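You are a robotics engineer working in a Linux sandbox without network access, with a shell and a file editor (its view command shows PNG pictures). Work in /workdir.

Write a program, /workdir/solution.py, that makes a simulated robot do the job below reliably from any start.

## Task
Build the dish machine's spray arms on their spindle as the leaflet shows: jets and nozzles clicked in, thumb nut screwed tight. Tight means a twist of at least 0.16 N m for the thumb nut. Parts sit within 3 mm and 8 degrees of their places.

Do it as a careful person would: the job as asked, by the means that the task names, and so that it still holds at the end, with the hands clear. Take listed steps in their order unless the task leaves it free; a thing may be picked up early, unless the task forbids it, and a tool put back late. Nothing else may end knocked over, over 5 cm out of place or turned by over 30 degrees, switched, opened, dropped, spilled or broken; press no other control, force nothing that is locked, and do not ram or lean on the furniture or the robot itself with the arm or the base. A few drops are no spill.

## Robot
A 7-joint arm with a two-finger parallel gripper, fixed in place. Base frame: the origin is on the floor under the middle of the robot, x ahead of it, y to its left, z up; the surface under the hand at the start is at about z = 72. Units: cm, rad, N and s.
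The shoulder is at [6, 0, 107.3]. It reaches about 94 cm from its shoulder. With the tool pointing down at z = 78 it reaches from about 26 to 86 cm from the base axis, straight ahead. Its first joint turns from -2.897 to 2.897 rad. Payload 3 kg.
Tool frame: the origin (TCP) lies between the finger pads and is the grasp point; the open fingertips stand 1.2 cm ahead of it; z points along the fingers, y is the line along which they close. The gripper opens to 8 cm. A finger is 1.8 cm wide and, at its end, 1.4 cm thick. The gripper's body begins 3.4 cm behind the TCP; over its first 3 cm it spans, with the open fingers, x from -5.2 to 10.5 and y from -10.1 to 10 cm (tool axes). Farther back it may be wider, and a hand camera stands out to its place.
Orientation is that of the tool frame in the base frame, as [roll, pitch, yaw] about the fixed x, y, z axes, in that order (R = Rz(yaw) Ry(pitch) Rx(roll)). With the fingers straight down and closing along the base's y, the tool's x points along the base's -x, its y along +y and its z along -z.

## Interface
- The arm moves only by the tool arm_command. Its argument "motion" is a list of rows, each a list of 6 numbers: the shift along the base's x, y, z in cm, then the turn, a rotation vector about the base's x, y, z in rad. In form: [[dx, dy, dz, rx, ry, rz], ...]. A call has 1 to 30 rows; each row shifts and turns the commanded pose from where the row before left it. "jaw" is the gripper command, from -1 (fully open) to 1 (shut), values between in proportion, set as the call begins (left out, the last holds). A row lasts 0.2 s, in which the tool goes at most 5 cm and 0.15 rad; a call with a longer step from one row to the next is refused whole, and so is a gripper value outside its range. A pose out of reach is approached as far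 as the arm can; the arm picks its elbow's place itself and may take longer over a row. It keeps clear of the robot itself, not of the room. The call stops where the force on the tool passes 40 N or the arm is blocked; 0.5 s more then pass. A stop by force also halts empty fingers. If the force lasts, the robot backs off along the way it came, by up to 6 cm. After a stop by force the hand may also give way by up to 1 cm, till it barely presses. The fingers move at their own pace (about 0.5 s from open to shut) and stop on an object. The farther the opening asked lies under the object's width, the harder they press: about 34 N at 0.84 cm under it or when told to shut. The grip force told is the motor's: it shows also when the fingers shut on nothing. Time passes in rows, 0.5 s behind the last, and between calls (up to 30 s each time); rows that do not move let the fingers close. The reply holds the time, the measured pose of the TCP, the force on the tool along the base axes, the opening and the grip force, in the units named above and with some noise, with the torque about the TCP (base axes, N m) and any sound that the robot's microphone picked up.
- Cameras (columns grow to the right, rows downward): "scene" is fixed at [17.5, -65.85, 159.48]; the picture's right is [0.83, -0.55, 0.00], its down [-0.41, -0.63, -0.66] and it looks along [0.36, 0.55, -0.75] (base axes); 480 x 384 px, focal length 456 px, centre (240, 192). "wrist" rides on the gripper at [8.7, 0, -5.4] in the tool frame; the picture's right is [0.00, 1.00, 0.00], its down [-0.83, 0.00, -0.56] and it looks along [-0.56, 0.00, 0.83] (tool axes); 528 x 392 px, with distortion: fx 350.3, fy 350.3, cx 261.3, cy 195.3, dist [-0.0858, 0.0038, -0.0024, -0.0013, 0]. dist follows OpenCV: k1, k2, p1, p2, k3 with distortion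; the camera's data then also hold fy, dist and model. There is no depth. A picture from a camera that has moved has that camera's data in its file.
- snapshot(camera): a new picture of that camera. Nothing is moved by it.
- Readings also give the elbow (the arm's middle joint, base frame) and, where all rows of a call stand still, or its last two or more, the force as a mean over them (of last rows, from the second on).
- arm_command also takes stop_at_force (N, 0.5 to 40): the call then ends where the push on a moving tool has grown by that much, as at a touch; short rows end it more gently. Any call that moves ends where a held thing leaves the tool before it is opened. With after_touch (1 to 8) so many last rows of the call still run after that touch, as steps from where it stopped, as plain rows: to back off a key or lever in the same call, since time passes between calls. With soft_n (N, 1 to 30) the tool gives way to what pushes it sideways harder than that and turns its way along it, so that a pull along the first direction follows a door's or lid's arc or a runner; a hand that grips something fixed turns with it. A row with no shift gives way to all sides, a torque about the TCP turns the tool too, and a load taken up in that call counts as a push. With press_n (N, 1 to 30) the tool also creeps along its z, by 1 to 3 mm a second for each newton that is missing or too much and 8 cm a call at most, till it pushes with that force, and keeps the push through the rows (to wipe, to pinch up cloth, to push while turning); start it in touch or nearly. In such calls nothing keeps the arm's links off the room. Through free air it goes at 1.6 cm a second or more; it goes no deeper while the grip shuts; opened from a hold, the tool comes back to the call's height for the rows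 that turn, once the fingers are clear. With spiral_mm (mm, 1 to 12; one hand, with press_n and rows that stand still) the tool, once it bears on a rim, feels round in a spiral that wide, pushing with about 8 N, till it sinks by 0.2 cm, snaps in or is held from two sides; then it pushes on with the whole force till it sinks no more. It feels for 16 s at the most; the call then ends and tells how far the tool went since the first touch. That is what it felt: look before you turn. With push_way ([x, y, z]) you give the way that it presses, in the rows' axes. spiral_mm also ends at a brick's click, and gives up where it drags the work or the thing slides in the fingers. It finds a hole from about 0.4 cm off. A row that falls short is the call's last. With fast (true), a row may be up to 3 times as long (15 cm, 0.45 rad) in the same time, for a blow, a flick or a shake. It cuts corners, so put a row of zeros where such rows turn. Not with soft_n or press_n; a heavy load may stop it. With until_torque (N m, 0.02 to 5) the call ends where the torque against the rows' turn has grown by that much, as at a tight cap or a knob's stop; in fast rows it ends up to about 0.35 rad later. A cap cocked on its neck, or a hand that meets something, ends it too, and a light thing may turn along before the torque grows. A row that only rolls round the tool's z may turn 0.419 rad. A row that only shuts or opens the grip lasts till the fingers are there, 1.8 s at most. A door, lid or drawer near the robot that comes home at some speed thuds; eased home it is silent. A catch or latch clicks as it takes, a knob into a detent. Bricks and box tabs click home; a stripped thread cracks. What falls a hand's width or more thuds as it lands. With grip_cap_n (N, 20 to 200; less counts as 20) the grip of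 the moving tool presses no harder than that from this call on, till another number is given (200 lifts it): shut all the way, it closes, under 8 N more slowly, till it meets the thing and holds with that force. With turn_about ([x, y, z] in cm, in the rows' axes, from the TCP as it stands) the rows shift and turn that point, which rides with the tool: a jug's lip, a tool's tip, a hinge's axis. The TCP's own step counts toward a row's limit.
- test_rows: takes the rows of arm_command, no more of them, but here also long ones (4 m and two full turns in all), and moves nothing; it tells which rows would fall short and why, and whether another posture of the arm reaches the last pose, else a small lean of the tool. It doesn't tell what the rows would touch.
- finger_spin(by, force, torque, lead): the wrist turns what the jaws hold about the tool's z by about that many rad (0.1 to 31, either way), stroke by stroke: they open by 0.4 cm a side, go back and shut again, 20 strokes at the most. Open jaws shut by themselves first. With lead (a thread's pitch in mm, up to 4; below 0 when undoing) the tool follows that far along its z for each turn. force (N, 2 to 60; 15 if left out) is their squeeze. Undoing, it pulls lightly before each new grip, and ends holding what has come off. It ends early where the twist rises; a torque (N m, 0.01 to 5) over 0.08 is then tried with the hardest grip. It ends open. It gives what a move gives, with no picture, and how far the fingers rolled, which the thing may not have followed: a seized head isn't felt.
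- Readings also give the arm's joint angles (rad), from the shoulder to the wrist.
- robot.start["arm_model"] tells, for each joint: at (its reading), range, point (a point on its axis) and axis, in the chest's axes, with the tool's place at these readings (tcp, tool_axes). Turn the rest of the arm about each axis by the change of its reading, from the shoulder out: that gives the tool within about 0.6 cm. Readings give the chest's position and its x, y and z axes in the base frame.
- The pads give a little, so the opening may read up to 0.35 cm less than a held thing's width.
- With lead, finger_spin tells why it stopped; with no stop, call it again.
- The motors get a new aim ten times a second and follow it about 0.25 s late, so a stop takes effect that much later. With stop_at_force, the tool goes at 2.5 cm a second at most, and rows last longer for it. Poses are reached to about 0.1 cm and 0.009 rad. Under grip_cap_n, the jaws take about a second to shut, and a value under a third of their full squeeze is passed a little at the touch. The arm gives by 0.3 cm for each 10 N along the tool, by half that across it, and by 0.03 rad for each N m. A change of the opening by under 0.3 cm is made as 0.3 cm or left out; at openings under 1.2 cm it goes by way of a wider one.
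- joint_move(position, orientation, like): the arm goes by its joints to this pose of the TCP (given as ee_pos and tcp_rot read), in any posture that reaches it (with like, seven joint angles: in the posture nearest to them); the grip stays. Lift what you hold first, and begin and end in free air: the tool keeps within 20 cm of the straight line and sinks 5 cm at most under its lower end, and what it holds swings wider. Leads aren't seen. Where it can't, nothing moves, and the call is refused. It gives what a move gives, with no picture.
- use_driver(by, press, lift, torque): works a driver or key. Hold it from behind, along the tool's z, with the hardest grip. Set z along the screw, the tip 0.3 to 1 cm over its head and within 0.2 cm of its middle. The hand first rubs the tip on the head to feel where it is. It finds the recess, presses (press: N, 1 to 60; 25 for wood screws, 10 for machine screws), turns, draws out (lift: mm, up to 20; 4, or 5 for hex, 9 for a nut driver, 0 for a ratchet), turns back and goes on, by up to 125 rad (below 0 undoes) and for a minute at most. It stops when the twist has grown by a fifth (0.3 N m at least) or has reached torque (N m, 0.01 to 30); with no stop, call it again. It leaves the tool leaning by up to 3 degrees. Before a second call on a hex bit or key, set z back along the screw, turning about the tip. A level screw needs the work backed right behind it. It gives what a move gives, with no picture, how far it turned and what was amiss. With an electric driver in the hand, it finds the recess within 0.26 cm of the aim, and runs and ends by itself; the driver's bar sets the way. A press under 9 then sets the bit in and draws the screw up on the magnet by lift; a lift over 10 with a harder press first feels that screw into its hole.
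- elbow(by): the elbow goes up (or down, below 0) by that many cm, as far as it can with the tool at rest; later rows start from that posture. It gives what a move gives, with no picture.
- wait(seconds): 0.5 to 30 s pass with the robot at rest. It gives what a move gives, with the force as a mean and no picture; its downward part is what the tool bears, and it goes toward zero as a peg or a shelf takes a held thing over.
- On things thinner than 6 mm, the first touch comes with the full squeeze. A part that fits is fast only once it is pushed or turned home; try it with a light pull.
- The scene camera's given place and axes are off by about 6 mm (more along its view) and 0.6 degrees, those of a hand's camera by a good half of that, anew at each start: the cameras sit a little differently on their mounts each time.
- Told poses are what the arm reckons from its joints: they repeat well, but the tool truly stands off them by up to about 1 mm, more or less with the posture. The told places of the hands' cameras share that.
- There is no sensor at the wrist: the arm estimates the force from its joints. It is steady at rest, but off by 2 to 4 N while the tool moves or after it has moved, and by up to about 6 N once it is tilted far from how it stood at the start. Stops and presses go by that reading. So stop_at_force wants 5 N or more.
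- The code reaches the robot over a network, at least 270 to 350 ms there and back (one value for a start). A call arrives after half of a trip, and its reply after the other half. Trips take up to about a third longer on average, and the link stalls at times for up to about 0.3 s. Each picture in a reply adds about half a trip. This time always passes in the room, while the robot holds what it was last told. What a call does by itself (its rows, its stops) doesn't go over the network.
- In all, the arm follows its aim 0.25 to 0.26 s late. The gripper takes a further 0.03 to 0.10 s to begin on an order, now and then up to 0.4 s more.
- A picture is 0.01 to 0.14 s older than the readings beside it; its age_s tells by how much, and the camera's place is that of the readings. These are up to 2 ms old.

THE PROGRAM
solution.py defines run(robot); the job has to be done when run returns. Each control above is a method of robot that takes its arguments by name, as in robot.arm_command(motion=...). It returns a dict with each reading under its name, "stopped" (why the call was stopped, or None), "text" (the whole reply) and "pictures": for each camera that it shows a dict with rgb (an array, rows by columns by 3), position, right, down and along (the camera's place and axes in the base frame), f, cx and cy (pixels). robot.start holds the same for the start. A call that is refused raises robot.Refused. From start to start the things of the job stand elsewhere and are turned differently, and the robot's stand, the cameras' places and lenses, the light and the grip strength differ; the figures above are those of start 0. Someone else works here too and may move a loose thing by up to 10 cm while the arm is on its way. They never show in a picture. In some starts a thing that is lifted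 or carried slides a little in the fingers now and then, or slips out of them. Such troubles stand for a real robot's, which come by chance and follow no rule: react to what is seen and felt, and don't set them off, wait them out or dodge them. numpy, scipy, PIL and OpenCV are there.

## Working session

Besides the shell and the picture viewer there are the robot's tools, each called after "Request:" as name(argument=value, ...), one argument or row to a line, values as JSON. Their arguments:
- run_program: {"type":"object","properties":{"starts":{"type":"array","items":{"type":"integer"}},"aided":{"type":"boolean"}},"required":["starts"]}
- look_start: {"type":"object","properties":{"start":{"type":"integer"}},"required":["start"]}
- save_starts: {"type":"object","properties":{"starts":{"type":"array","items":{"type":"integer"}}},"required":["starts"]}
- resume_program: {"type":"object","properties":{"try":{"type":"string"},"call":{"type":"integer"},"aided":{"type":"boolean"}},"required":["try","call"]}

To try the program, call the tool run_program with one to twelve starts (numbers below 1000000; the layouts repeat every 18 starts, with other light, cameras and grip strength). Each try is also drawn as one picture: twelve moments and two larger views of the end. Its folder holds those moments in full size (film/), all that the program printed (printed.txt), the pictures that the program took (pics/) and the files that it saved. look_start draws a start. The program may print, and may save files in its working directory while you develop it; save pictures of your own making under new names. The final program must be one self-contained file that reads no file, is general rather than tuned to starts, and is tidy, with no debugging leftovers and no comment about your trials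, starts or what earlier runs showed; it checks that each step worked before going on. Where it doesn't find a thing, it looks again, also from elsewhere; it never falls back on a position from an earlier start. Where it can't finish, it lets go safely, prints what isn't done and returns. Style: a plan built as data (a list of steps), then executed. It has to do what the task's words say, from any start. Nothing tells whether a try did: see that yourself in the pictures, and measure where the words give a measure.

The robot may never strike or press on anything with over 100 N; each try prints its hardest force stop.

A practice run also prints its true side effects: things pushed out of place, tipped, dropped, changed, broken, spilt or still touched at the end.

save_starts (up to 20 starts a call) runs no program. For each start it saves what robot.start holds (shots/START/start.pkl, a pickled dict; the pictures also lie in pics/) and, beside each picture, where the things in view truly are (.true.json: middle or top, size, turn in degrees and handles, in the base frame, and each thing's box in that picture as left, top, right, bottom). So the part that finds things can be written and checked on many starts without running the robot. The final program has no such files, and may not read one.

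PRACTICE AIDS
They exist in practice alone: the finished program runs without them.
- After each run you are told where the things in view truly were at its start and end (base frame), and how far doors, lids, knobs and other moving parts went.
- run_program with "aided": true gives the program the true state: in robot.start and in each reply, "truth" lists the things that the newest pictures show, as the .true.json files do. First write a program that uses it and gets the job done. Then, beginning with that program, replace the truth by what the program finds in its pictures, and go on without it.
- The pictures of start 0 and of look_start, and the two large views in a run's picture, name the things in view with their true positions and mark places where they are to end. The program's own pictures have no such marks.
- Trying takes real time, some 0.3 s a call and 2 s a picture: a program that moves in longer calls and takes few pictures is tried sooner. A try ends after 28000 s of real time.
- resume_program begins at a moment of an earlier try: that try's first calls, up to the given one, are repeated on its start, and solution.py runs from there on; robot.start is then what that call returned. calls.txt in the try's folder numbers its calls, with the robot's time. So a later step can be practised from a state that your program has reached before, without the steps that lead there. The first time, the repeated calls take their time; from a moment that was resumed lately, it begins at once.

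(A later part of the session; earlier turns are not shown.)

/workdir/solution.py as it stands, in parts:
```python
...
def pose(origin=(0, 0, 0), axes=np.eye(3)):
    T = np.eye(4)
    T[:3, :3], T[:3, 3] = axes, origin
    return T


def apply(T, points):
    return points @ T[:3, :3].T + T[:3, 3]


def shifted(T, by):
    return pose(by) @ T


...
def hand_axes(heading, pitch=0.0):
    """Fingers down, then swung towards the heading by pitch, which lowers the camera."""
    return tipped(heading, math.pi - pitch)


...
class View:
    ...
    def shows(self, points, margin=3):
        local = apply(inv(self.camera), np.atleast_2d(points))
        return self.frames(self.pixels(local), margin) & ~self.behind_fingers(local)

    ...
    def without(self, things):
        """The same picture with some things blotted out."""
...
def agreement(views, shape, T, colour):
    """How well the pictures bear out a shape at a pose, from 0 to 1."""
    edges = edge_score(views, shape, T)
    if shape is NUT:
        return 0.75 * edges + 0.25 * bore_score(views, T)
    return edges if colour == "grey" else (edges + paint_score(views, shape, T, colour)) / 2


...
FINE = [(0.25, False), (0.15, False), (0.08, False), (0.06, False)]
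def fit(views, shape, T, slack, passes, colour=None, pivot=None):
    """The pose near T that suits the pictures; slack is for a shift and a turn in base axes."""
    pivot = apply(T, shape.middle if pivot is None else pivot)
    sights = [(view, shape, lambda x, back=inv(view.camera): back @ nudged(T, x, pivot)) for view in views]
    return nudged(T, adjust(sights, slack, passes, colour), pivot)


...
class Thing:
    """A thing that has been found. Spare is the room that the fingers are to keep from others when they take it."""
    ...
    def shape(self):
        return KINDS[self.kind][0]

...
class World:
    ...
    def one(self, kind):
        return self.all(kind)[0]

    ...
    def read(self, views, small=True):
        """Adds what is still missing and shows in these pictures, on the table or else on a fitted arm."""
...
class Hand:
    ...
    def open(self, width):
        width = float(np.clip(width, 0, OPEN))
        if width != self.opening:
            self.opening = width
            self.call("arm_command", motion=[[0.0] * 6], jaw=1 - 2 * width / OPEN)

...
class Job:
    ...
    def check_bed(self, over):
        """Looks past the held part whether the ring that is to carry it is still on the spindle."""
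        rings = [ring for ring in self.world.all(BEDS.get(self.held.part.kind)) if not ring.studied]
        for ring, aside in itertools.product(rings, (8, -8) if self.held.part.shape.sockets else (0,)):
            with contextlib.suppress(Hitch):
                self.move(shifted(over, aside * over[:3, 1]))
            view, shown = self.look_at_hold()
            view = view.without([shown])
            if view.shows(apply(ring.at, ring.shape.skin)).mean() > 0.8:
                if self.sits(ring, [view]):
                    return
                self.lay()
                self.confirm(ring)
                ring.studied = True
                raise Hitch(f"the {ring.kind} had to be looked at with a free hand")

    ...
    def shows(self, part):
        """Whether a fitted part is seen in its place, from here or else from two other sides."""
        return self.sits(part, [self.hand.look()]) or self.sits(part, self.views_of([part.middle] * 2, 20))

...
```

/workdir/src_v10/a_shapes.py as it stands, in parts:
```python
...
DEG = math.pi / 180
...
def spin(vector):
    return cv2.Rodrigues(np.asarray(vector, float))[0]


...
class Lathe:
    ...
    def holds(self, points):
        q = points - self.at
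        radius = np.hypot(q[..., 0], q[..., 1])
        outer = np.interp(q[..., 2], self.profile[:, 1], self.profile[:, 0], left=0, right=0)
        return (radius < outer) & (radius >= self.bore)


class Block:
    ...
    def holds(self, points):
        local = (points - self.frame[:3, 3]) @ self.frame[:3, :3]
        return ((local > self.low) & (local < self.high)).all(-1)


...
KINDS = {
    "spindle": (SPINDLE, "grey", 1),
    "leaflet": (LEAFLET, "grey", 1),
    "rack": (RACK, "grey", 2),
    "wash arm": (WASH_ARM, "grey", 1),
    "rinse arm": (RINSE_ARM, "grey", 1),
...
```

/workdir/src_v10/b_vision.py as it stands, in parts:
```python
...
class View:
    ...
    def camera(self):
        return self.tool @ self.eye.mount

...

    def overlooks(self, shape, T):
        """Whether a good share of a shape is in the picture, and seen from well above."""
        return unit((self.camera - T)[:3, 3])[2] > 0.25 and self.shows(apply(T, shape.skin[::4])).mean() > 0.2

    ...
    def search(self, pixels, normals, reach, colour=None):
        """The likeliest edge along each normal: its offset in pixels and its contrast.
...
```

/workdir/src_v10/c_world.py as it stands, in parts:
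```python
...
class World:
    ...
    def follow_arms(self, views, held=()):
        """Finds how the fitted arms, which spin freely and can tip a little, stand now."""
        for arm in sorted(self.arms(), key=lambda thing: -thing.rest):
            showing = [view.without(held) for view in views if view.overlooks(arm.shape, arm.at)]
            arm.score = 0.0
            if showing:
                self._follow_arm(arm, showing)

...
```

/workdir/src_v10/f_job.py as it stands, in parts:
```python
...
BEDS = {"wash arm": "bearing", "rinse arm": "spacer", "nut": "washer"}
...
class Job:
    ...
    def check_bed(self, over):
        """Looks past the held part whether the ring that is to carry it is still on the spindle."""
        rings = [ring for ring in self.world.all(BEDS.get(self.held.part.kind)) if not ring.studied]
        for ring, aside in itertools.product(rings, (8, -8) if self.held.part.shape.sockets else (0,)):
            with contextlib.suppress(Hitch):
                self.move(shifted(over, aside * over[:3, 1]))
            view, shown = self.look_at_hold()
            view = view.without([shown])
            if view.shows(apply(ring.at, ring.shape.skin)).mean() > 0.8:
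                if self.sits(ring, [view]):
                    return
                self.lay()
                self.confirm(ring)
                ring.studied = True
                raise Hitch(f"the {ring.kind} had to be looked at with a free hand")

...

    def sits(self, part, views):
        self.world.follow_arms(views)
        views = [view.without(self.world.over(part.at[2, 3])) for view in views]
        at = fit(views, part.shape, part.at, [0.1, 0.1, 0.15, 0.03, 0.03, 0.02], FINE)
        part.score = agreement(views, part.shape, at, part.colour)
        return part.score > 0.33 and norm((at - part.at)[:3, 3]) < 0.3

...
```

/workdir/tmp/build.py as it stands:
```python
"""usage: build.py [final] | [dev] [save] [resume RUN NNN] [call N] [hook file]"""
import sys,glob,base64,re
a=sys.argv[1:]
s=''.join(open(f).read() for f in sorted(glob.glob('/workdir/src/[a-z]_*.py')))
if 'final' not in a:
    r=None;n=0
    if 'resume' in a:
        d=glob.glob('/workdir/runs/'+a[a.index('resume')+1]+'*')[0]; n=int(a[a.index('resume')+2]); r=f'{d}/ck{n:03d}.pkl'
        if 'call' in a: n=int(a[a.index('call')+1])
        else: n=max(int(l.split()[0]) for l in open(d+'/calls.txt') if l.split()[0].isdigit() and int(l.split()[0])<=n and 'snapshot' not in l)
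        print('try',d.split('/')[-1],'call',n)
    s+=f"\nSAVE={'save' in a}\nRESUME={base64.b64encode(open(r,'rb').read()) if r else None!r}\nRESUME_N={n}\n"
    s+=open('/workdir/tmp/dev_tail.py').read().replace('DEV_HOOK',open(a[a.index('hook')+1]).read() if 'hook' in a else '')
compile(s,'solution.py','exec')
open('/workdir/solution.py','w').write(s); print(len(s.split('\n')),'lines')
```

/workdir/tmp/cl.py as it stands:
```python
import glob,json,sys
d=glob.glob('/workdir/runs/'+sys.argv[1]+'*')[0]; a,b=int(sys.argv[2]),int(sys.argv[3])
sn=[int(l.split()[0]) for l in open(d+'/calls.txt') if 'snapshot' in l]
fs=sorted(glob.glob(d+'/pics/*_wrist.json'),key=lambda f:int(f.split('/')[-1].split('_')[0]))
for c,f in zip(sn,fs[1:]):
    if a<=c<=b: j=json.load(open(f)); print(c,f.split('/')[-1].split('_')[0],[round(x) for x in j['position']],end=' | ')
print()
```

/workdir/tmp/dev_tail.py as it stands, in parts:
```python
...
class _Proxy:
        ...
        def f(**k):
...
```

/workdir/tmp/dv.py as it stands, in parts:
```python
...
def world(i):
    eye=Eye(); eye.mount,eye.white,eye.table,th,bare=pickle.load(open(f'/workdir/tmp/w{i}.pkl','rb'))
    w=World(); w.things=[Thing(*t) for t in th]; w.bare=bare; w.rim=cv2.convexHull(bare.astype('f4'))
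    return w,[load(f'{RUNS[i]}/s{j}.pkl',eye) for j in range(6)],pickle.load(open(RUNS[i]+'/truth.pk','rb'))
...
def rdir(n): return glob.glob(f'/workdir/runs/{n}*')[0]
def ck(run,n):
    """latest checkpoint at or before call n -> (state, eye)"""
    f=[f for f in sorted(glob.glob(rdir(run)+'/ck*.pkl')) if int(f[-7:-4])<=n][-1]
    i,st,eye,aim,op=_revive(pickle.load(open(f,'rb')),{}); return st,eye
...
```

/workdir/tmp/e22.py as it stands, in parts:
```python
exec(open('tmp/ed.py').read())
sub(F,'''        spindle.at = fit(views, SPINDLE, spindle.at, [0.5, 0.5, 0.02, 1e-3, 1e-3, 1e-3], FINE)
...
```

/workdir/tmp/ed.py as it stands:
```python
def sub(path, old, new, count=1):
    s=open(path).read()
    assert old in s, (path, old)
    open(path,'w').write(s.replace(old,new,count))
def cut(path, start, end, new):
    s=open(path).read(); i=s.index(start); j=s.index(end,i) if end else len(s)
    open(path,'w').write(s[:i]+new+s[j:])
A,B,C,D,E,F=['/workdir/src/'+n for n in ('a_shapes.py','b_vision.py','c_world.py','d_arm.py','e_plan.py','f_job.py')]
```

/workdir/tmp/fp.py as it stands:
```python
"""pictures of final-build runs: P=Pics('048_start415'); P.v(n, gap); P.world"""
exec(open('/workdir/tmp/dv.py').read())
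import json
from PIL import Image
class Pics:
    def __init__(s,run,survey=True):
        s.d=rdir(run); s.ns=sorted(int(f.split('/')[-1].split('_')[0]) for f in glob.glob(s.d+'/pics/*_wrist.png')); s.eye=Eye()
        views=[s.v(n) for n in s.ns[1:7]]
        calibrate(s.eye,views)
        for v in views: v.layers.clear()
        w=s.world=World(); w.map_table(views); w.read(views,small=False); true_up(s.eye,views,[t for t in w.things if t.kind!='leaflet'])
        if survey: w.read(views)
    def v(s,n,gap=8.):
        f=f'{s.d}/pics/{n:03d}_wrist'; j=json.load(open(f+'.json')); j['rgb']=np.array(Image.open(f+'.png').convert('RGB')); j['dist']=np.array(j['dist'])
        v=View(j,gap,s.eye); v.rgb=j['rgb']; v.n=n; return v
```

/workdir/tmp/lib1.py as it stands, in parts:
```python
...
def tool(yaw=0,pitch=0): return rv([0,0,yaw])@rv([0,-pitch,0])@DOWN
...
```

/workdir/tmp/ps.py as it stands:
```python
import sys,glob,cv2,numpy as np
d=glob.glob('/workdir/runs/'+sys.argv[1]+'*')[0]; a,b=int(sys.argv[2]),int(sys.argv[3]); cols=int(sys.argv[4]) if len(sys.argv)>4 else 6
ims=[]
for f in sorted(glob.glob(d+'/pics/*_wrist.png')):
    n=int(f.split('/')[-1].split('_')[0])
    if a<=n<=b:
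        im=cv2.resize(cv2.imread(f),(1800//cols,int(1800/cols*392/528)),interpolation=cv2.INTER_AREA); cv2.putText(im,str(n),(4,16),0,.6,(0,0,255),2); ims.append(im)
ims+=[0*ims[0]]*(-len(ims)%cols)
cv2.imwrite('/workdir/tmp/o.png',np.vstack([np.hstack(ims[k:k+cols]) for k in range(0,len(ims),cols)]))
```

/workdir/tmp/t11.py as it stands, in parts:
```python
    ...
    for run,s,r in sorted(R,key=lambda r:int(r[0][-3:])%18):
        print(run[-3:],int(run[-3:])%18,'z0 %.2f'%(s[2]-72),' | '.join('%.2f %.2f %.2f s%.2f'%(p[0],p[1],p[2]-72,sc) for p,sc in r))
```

```bash
cd /workdir && python tmp/build.py final; for s in 441 447 448; do echo $s; awk '/> check_bed/{f=1;n=0} f{n++; if(n<12 && /= sits|snapshot|HITCH/) print substr($0,1,110); if(/= over_tip/) f=0}' runs/062_start$s/log.txt | grep -E "sits|HITCH"; grep -c "met something" runs/062_start$s/log.txt; done; grep -B22 -A3 "HITCH.*left the tool" runs/062_start441/log.txt | head -40 | cut -c1-170
```

```text
2457 lines
441
          = sits True bearing@[51.27 49.85 76.  ] tilt=0 s=0.68 (0.0s)
          = sits True spacer@[51.28 49.84 80.  ] tilt=0 s=0.67 (0.1s)
        = sits True washer@[51.27 49.85 83.3 ] tilt=0 s=0.71 (0.2s)
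0
447
          = sits True spacer@[66.49 -6.02 80.  ] tilt=0 s=0.71 (0.1s)
        = sits True washer@[66.48 -6.01 83.3 ] tilt=0 s=0.73 (0.3s)
0
448
          = sits True bearing@[ 71.49 -16.1   76.  ] tilt=0 s=0.71 (0.0s)
          = sits True spacer@[ 71.5 -16.1  80. ] tilt=0 s=0.69 (0.1s)
        = sits True washer@[ 71.49 -16.1   83.3 ] tilt=0 s=0.70 (0.3s)
0
  > set_in nozzle rinse arm@[51.25 49.93 82.05] tilt=0 s=0.63 yaw=-71.5 5.5
    > take nozzle@[48.29 21.23 72.71] tilt=90 s=0.69
        = plan_grip [47.5  20.78 73.52] head=30 pitch=15 o=[-1.03  0.    1.1 ] pitch=-75.0 y=0.00 c=1.6 w=1.46 op=3.0 (0.1s)
      #319 arm_co {'motion': 1, 'jaw': np.float64(0.26)} t=681.9 p=[51.45, 49.73, 89.2] F=[1.1, 0.2, -0.2] gap=2.98   
      #320 arm_co {'motion': 22} t=687.2 p=[47.52, 20.85, 83.37] F=[1.4, 0.1, -1.7] gap=2.98   
      #321 snapshot
      = follow_arms wash arm s=0.55 yaw=-163.6; rinse arm s=0.00 yaw=-71.5 (0.1s)
      = recognise True nozzle@[48.33 21.26 72.67] tilt=89 s=0.75 (0.3s)
        = plan_grip [47.61 20.85 73.48] head=30 pitch=10 o=[-1.04 -0.    1.  ] pitch=-79.4 y=0.00 c=1.9 w=1.46 op=3.0 (0.1s)
      #322 arm_co {'motion': 6} t=690.3 p=[47.67, 20.9, 76.9] F=[0.2, -0.9, -0.8] gap=2.98   
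      #323 snapshot
      = follow_arms wash arm s=0.00 yaw=-163.6; rinse arm s=0.00 yaw=-71.5 (0.0s)
      = recognise True nozzle@[48.29 21.21 72.75] tilt=91 s=0.77 (0.6s)
        = plan_grip [47.52 20.77 73.48] head=30 pitch=10 o=[-1.11  0.    0.93] pitch=-81.0 y=-0.00 c=1.7 w=1.46 op=3.0 (0.1s)
      #324 arm_co {'motion': 3} t=693.0 p=[47.55, 20.86, 76.38] F=[0.2, 0.1, -1.4] gap=2.98   
      #325 arm_co {'motion': 11, 'stop_at_force': np.int64(8)} t=696.0 p=[47.55, 20.75, 73.49] F=[2.4, -1.0, -0.4] gap=2.98   
      #326 arm_co {'motion': 1, 'jaw': np.float64(1.0)} t=697.2 p=[47.54, 20.75, 73.49] F=[2.4, -0.9, -0.3] gap=1.35   
      #327 arm_co {'motion': 7} t=699.4 p=[47.52, 20.77, 78.43] F=[0.7, 0.2, -1.3] gap=1.35   
        #328 snapshot
        = look_at_hold o=[-1.1  -0.    0.93] pitch=-80.6 y=-0.00 nozzle@[48.24 21.21 77.72] tilt=90 s=0.73 (0.2s)
    > over_socket rinse arm@[51.25 49.93 82.05] tilt=0 s=0.00 yaw=-71.5 5.5
      #329 arm_co {'motion': 30} t=702.0 p=[47.56, 20.94, 88.58] F=[1.1, 0.0, -1.7] gap=0.0  stopped in row 5: the held thing left the tool; the commanded pose is now the
      !! HITCH over_socket the arm did not get through: stopped in row 5: the held thing left the tool; the commanded pose is now the measured one
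    !! HITCH set_in the arm did not get through: stopped in row 5: the held thing left the tool; the commanded pose is now the measured one
  !! HITCH plug the arm did not get through: stopped in row 5: the held thing left the tool; the commanded pose is now the measured one
> recover the arm did not get through: stopped in row 5: the held thing left the tool; the commanded pose is now the measured one
Hitch: the arm did not get through: stopped in row 5: the held thing left the tool; the commanded pose is now the measured one
  #330 arm_co {'motion': 4} t=703.6 p=[47.55, 20.92, 92.61] F=[1.4, -1.5, -1.2] gap=0.0   
```

```bash
cd /workdir && grep -n -A14 "> check_bed" runs/062_start447/log.txt | sed -n 16,45p | cut -c1-190
```

```text
--
248:      > check_bed
249-        #128 arm_co {'motion': 14} t=333.0 p=[61.47, 0.19, 88.7] F=[-1.3, -1.4, -1.8] gap=4.8   
250-          #129 snapshot
251-          = look_at_hold o=[-0.03 -0.    1.81] pitch=-0.3 y=-0.00 wash arm@[61.43  0.17 88.05] tilt=0 s=0.62 yaw=39.8 (0.4s)
252-        #130 arm_co {'motion': 8} t=336.3 p=[71.61, -12.18, 88.59] F=[-2.3, 0.4, -2.7] gap=4.8   
253-          #131 snapshot
254-          = look_at_hold o=[-0.03 -0.    1.82] pitch=-0.2 y=-0.00 wash arm@[ 71.59 -12.18  88.  ] tilt=0 s=0.63 yaw=39.8 (0.4s)
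255-      #132 arm_co {'motion': 5} t=339.1 p=[66.44, -6.03, 88.65] F=[-1.3, -0.8, -1.6] gap=4.8   
256-        #133 snapshot
257-        = look_at_hold o=[-0.03 -0.01  1.82] pitch=-0.1 y=0.00 wash arm@[66.44 -6.06 88.04] tilt=0 s=0.63 yaw=40.1 (0.5s)
258-      #134 arm_co {'motion': 3} t=341.5 p=[66.46, -6.02, 87.67] F=[-1.6, -1.0, -3.8] gap=4.8   
259-      #135 arm_co {'motion': 4} t=343.2 p=[66.44, -6.0, 86.95] F=[-0.9, -0.2, -4.0] gap=4.8   
260-      = over_tip [66.46 -6.03 86.52] head=40 pitch=-0 ERR [-0.02  0.03  0.43] (1.5s)
261-    #136 arm_co {'motion': 28, 'stop_at_force': np.int64(8)} t=349.7 p=[66.54, -6.02, 81.59] F=[-2.7, -1.4, -3.2] gap=4.8   
262-    #137 arm_co {'motion': 1, 'jaw': np.float64(-0.5)} t=350.9 p=[66.55, -6.03, 81.61] F=[-1.7, -1.3, -0.8] gap=6.0   
--
546:      > check_bed
547-      #301 arm_co {'motion': 16} t=668.6 p=[66.38, -5.99, 88.64] F=[-2.3, -1.2, 0.2] gap=2.74   
548-        #302 snapshot
549-        = look_at_hold o=[0.18 0.   1.73] pitch=9.7 y=-0.00 spacer@[66.45 -6.07 87.98] tilt=0 s=0.70 (0.1s)
550-      #303 arm_co {'motion': 4} t=670.9 p=[66.35, -5.95, 87.58] F=[-2.5, -0.8, 1.4] gap=2.74   
551-      #304 arm_co {'motion': 4} t=672.5 p=[66.5, -5.94, 86.96] F=[-5.1, -1.7, -0.1] gap=2.74   
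552-      = over_tip [66.43 -5.94 86.43] head=-53 pitch=10 ERR [ 0.07 -0.    0.53] (0.3s)
553-    #305 arm_co {'motion': 28, 'stop_at_force': np.int64(8)} t=679.0 p=[66.46, -5.92, 81.54] F=[-2.2, -1.7, 1.0] gap=2.74   
554-    #306 arm_co {'motion': 1, 'jaw': np.float64(0.0)} t=680.3 p=[66.44, -5.91, 81.54] F=[-2.7, -1.9, 0.6] gap=4.03   
555-    #307 arm_co {'motion': 4} t=681.9 p=[66.44, -5.98, 89.35] F=[-1.6, -1.3, -0.1] gap=4.03   
556-  > confirm spacer@[66.49 -6.02 80.  ] tilt=0 s=0.70
557-    #308 arm_co {'motion': 1, 'jaw': np.float64(-1.0)} t=683.1 p=[66.45, -5.98, 89.34] F=[-1.4, -1.1, 0.0] gap=7.99   
558-    #309 snapshot
```

```bash
cd /workdir && python tmp/cl.py 062_start447 125 135; python tmp/cl.py 062_start448 1 0 >/dev/null; a=$(python tmp/cl.py 062_start447 129 129 | cut -d' ' -f2); python tmp/ps.py 062_start447 $a $((a+5)) 3
```

```text
127 156 [68, 15, 84] | 129 158 [55, -5, 94] | 131 160 [65, -18, 94] | 133 162 [60, -12, 94] | 
```

View /workdir/tmp/o.png

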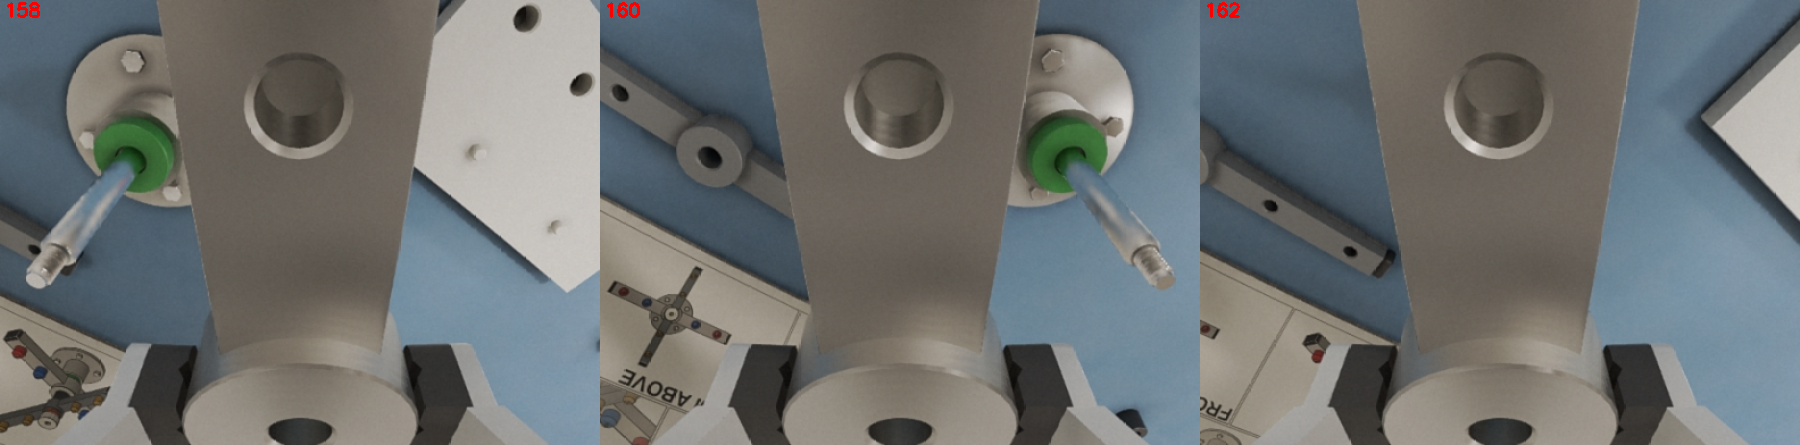

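```bash
cd /workdir && export OMP_NUM_THREADS=1 OPENBLAS_NUM_THREADS=1; cat > tmp/a447.py <<'E'
exec(open('tmp/fp.py').read())
st,eye=ck('062_start447',129)
P=object.__new__(Pics); P.d=rdir('062_start447'); P.eye=eye
ring=st['world'].one('bearing')
for n in (158,160):
    v=P.v(n,4.8); arm=Thing('wash arm',v.tool@pose((-0.03,0,1.81),hand_axes(0,0).T))
    for extra in (0,1):
        u=copy.copy(v); s=np.sign((v.tool[:3,3]-ring.middle)@v.tool[:3,1])*extra*v.tool[:3,1]
        u.tool=shifted(v.tool,s); a=Thing('wash arm',shifted(arm.at,s)); u=u.without([a])
        out=[n,extra,u.shows(apply(ring.at,ring.shape.skin)).mean()]
        if not extra:
            at=fit([u],ring.shape,ring.at,[0.1,0.1,0.15,0.03,0.03,0.02],FINE); out+=[agreement([u],ring.shape,at,ring.colour),norm((at-ring.at)[:3,3])]
        print(np.round(out,2))
E
python tmp/a447.py; python - <<'E'
exec(open('tmp/ed.py').read())
sub(F,"(8, -8) if self","(9, -9) if self")
sub(F,"ring.shape.skin)).mean() > 0.8:","ring.shape.skin)).mean() > 0.5:")
E
python tmp/build.py final; cp solution.py final_063.py; rm -rf src_v10; cp -r src src_v10
```

```text
[158.     0.     0.06   0.35   0.07]
[158.     1.     0.34]
[160.     0.     0.09   0.41   0.03]
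[160.     1.     0.39]
2457 lines
```

```bash
cd /workdir && export OMP_NUM_THREADS=1 OPENBLAS_NUM_THREADS=1; python - <<'E'
exec(open('tmp/ed.py').read())
sub(B,'''    def overlooks(self, shape, T):''','''    def shows_past(self, thing, screen):
        """Whether nearly all of a thing is in the picture and not behind another one."""
        skin = apply(thing.at, thing.shape.skin)
        sights = apply(inv(screen.at), np.linspace(self.camera[:3, 3], skin, 40))
        return (self.shows(skin) & ~screen.shape.holds(sights).any(0)).mean() > 0.8

    def overlooks(self, shape, T):''')
sub(F,'''            view = view.without([shown])
            if view.shows(apply(ring.at, ring.shape.skin)).mean() > 0.5:
                if self.sits(ring, [view]):
''','''            if view.shows_past(ring, shown):
                if self.sits(ring, [view], [shown]):
''')
sub(F,"(9, -9) if self","(8, -8) if self")
sub(F,'''    def sits(self, part, views):
        self.world.follow_arms(views)
''','''    def sits(self, part, views, held=()):
        self.world.follow_arms(views, held)
''')
E
cat > tmp/a447.py <<'E'
exec(open('tmp/fp.py').read())
import re
for run in ('062_start441','062_start447','062_start448'):
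    d=rdir(run); L=open(d+'/log.txt').read().split('\n')
    sn=[int(l.split()[0]) for l in open(d+'/calls.txt') if 'snapshot' in l]
    P=object.__new__(Pics); P.d=d; ns=sorted(int(f.split('/')[-1].split('_')[0]) for f in glob.glob(d+'/pics/*_wrist.png'))[1:]
    on=False
    for i,l in enumerate(L):
        if '> check_bed' in l: on=True
        if '= over_tip' in l: on=False
        m=re.search(r'look_at_hold o=\[(.*?)\] pitch=(\S+) y=\S+ (wash arm|rinse arm|nut)@\[(.*?)\].*?(?:yaw=(\S+))? \(',l)
        if on and m:
            c=int(L[i-1].split('#')[1].split()[0]); st,P.eye=ck(run,c); kind=m[3]
            v=P.v(ns[sn.index(c)],KINDS[kind][0].width); sh=KINDS[kind][0]
            R=spin(Z*float(m[5] or 0)*DEG); held=Thing(kind,pose(np.array(m[4].split(),float)-R@sh.middle,R))
            ring=st['world'].one(BEDS[kind])
            at=fit([v],ring.shape,ring.at,[0.1,0.1,0.15,0.03,0.03,0.02],FINE)
            print(run,c,kind,v.shows_past(ring,held),'%.2f %.2f'%(agreement([v],ring.shape,at,ring.colour),norm((at-ring.at)[:3,3])))
E
python tmp/a447.py
```

```text
062_start441 116 wash arm True 0.68 0.05
062_start441 118 wash arm False 0.01 0.01
062_start441 309 rinse arm True 0.67 0.12
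062_start441 311 rinse arm True 0.64 0.10
062_start441 554 nut True 0.71 0.08
062_start441 556 nut True 0.72 0.09
062_start447 129 wash arm True 0.71 0.11
062_start447 131 wash arm True 0.69 0.07
062_start447 133 wash arm False 0.03 0.06
062_start447 321 rinse arm True 0.71 0.09
062_start447 323 rinse arm False 0.12 0.05
062_start447 580 nut True 0.73 0.09
062_start447 582 nut True 0.72 0.10
062_start448 191 wash arm True 0.71 0.06
062_start448 193 wash arm False 0.00 0.00
062_start448 397 rinse arm True 0.69 0.08
062_start448 399 rinse arm False 0.27 0.02
062_start448 733 nut True 0.70 0.04
062_start448 735 nut True 0.70 0.04
```

```bash
cd /workdir && python tmp/build.py final; python tmp/undef.py | grep -v "unused local"; cp solution.py final_063.py; rm -rf src_v10; cp -r src src_v10; grep -n -A24 "def check_bed" solution.py
```

```text
2462 lines
undefined self top
undefined part top
unused globals {'run'}
unused methods []
long lines []
2114:    def check_bed(self, over):
2115-        """Looks past the held part whether the ring that is to carry it is still on the spindle."""
2116-        rings = [ring for ring in self.world.all(BEDS.get(self.held.part.kind)) if not ring.studied]
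2117-        for ring, aside in itertools.product(rings, (8, -8) if self.held.part.shape.sockets else (0,)):
2118-            with contextlib.suppress(Hitch):
2119-                self.move(shifted(over, aside * over[:3, 1]))
2120-            view, shown = self.look_at_hold()
2121-            if view.shows_past(ring, shown):
2122-                if self.sits(ring, [view], [shown]):
2123-                    return
2124-                self.lay()
2125-                self.confirm(ring)
2126-                ring.studied = True
2127-                raise Hitch(f"the {ring.kind} had to be looked at with a free hand")
2128-
2129-    def make_bed(self, kind):
2130-        """Puts back the ring that is to carry a part, if it has come off the spindle."""
2131-        if kind in BEDS and not self.world.is_fitted(BEDS[kind]):
2132-            self.thread(BEDS[kind])
2133-
2134-    def feel_in(self, tool, depth, enough):
2135-        """Lowers the held part by depth, feeling round where it catches; False unless it sinks by enough."""
2136-        hand, spread = self.hand, 1 + self.planner.unrest % 1.5
2137-        for aside in FEELERS:
2138-            start = shifted(tool, spread * aside)
```

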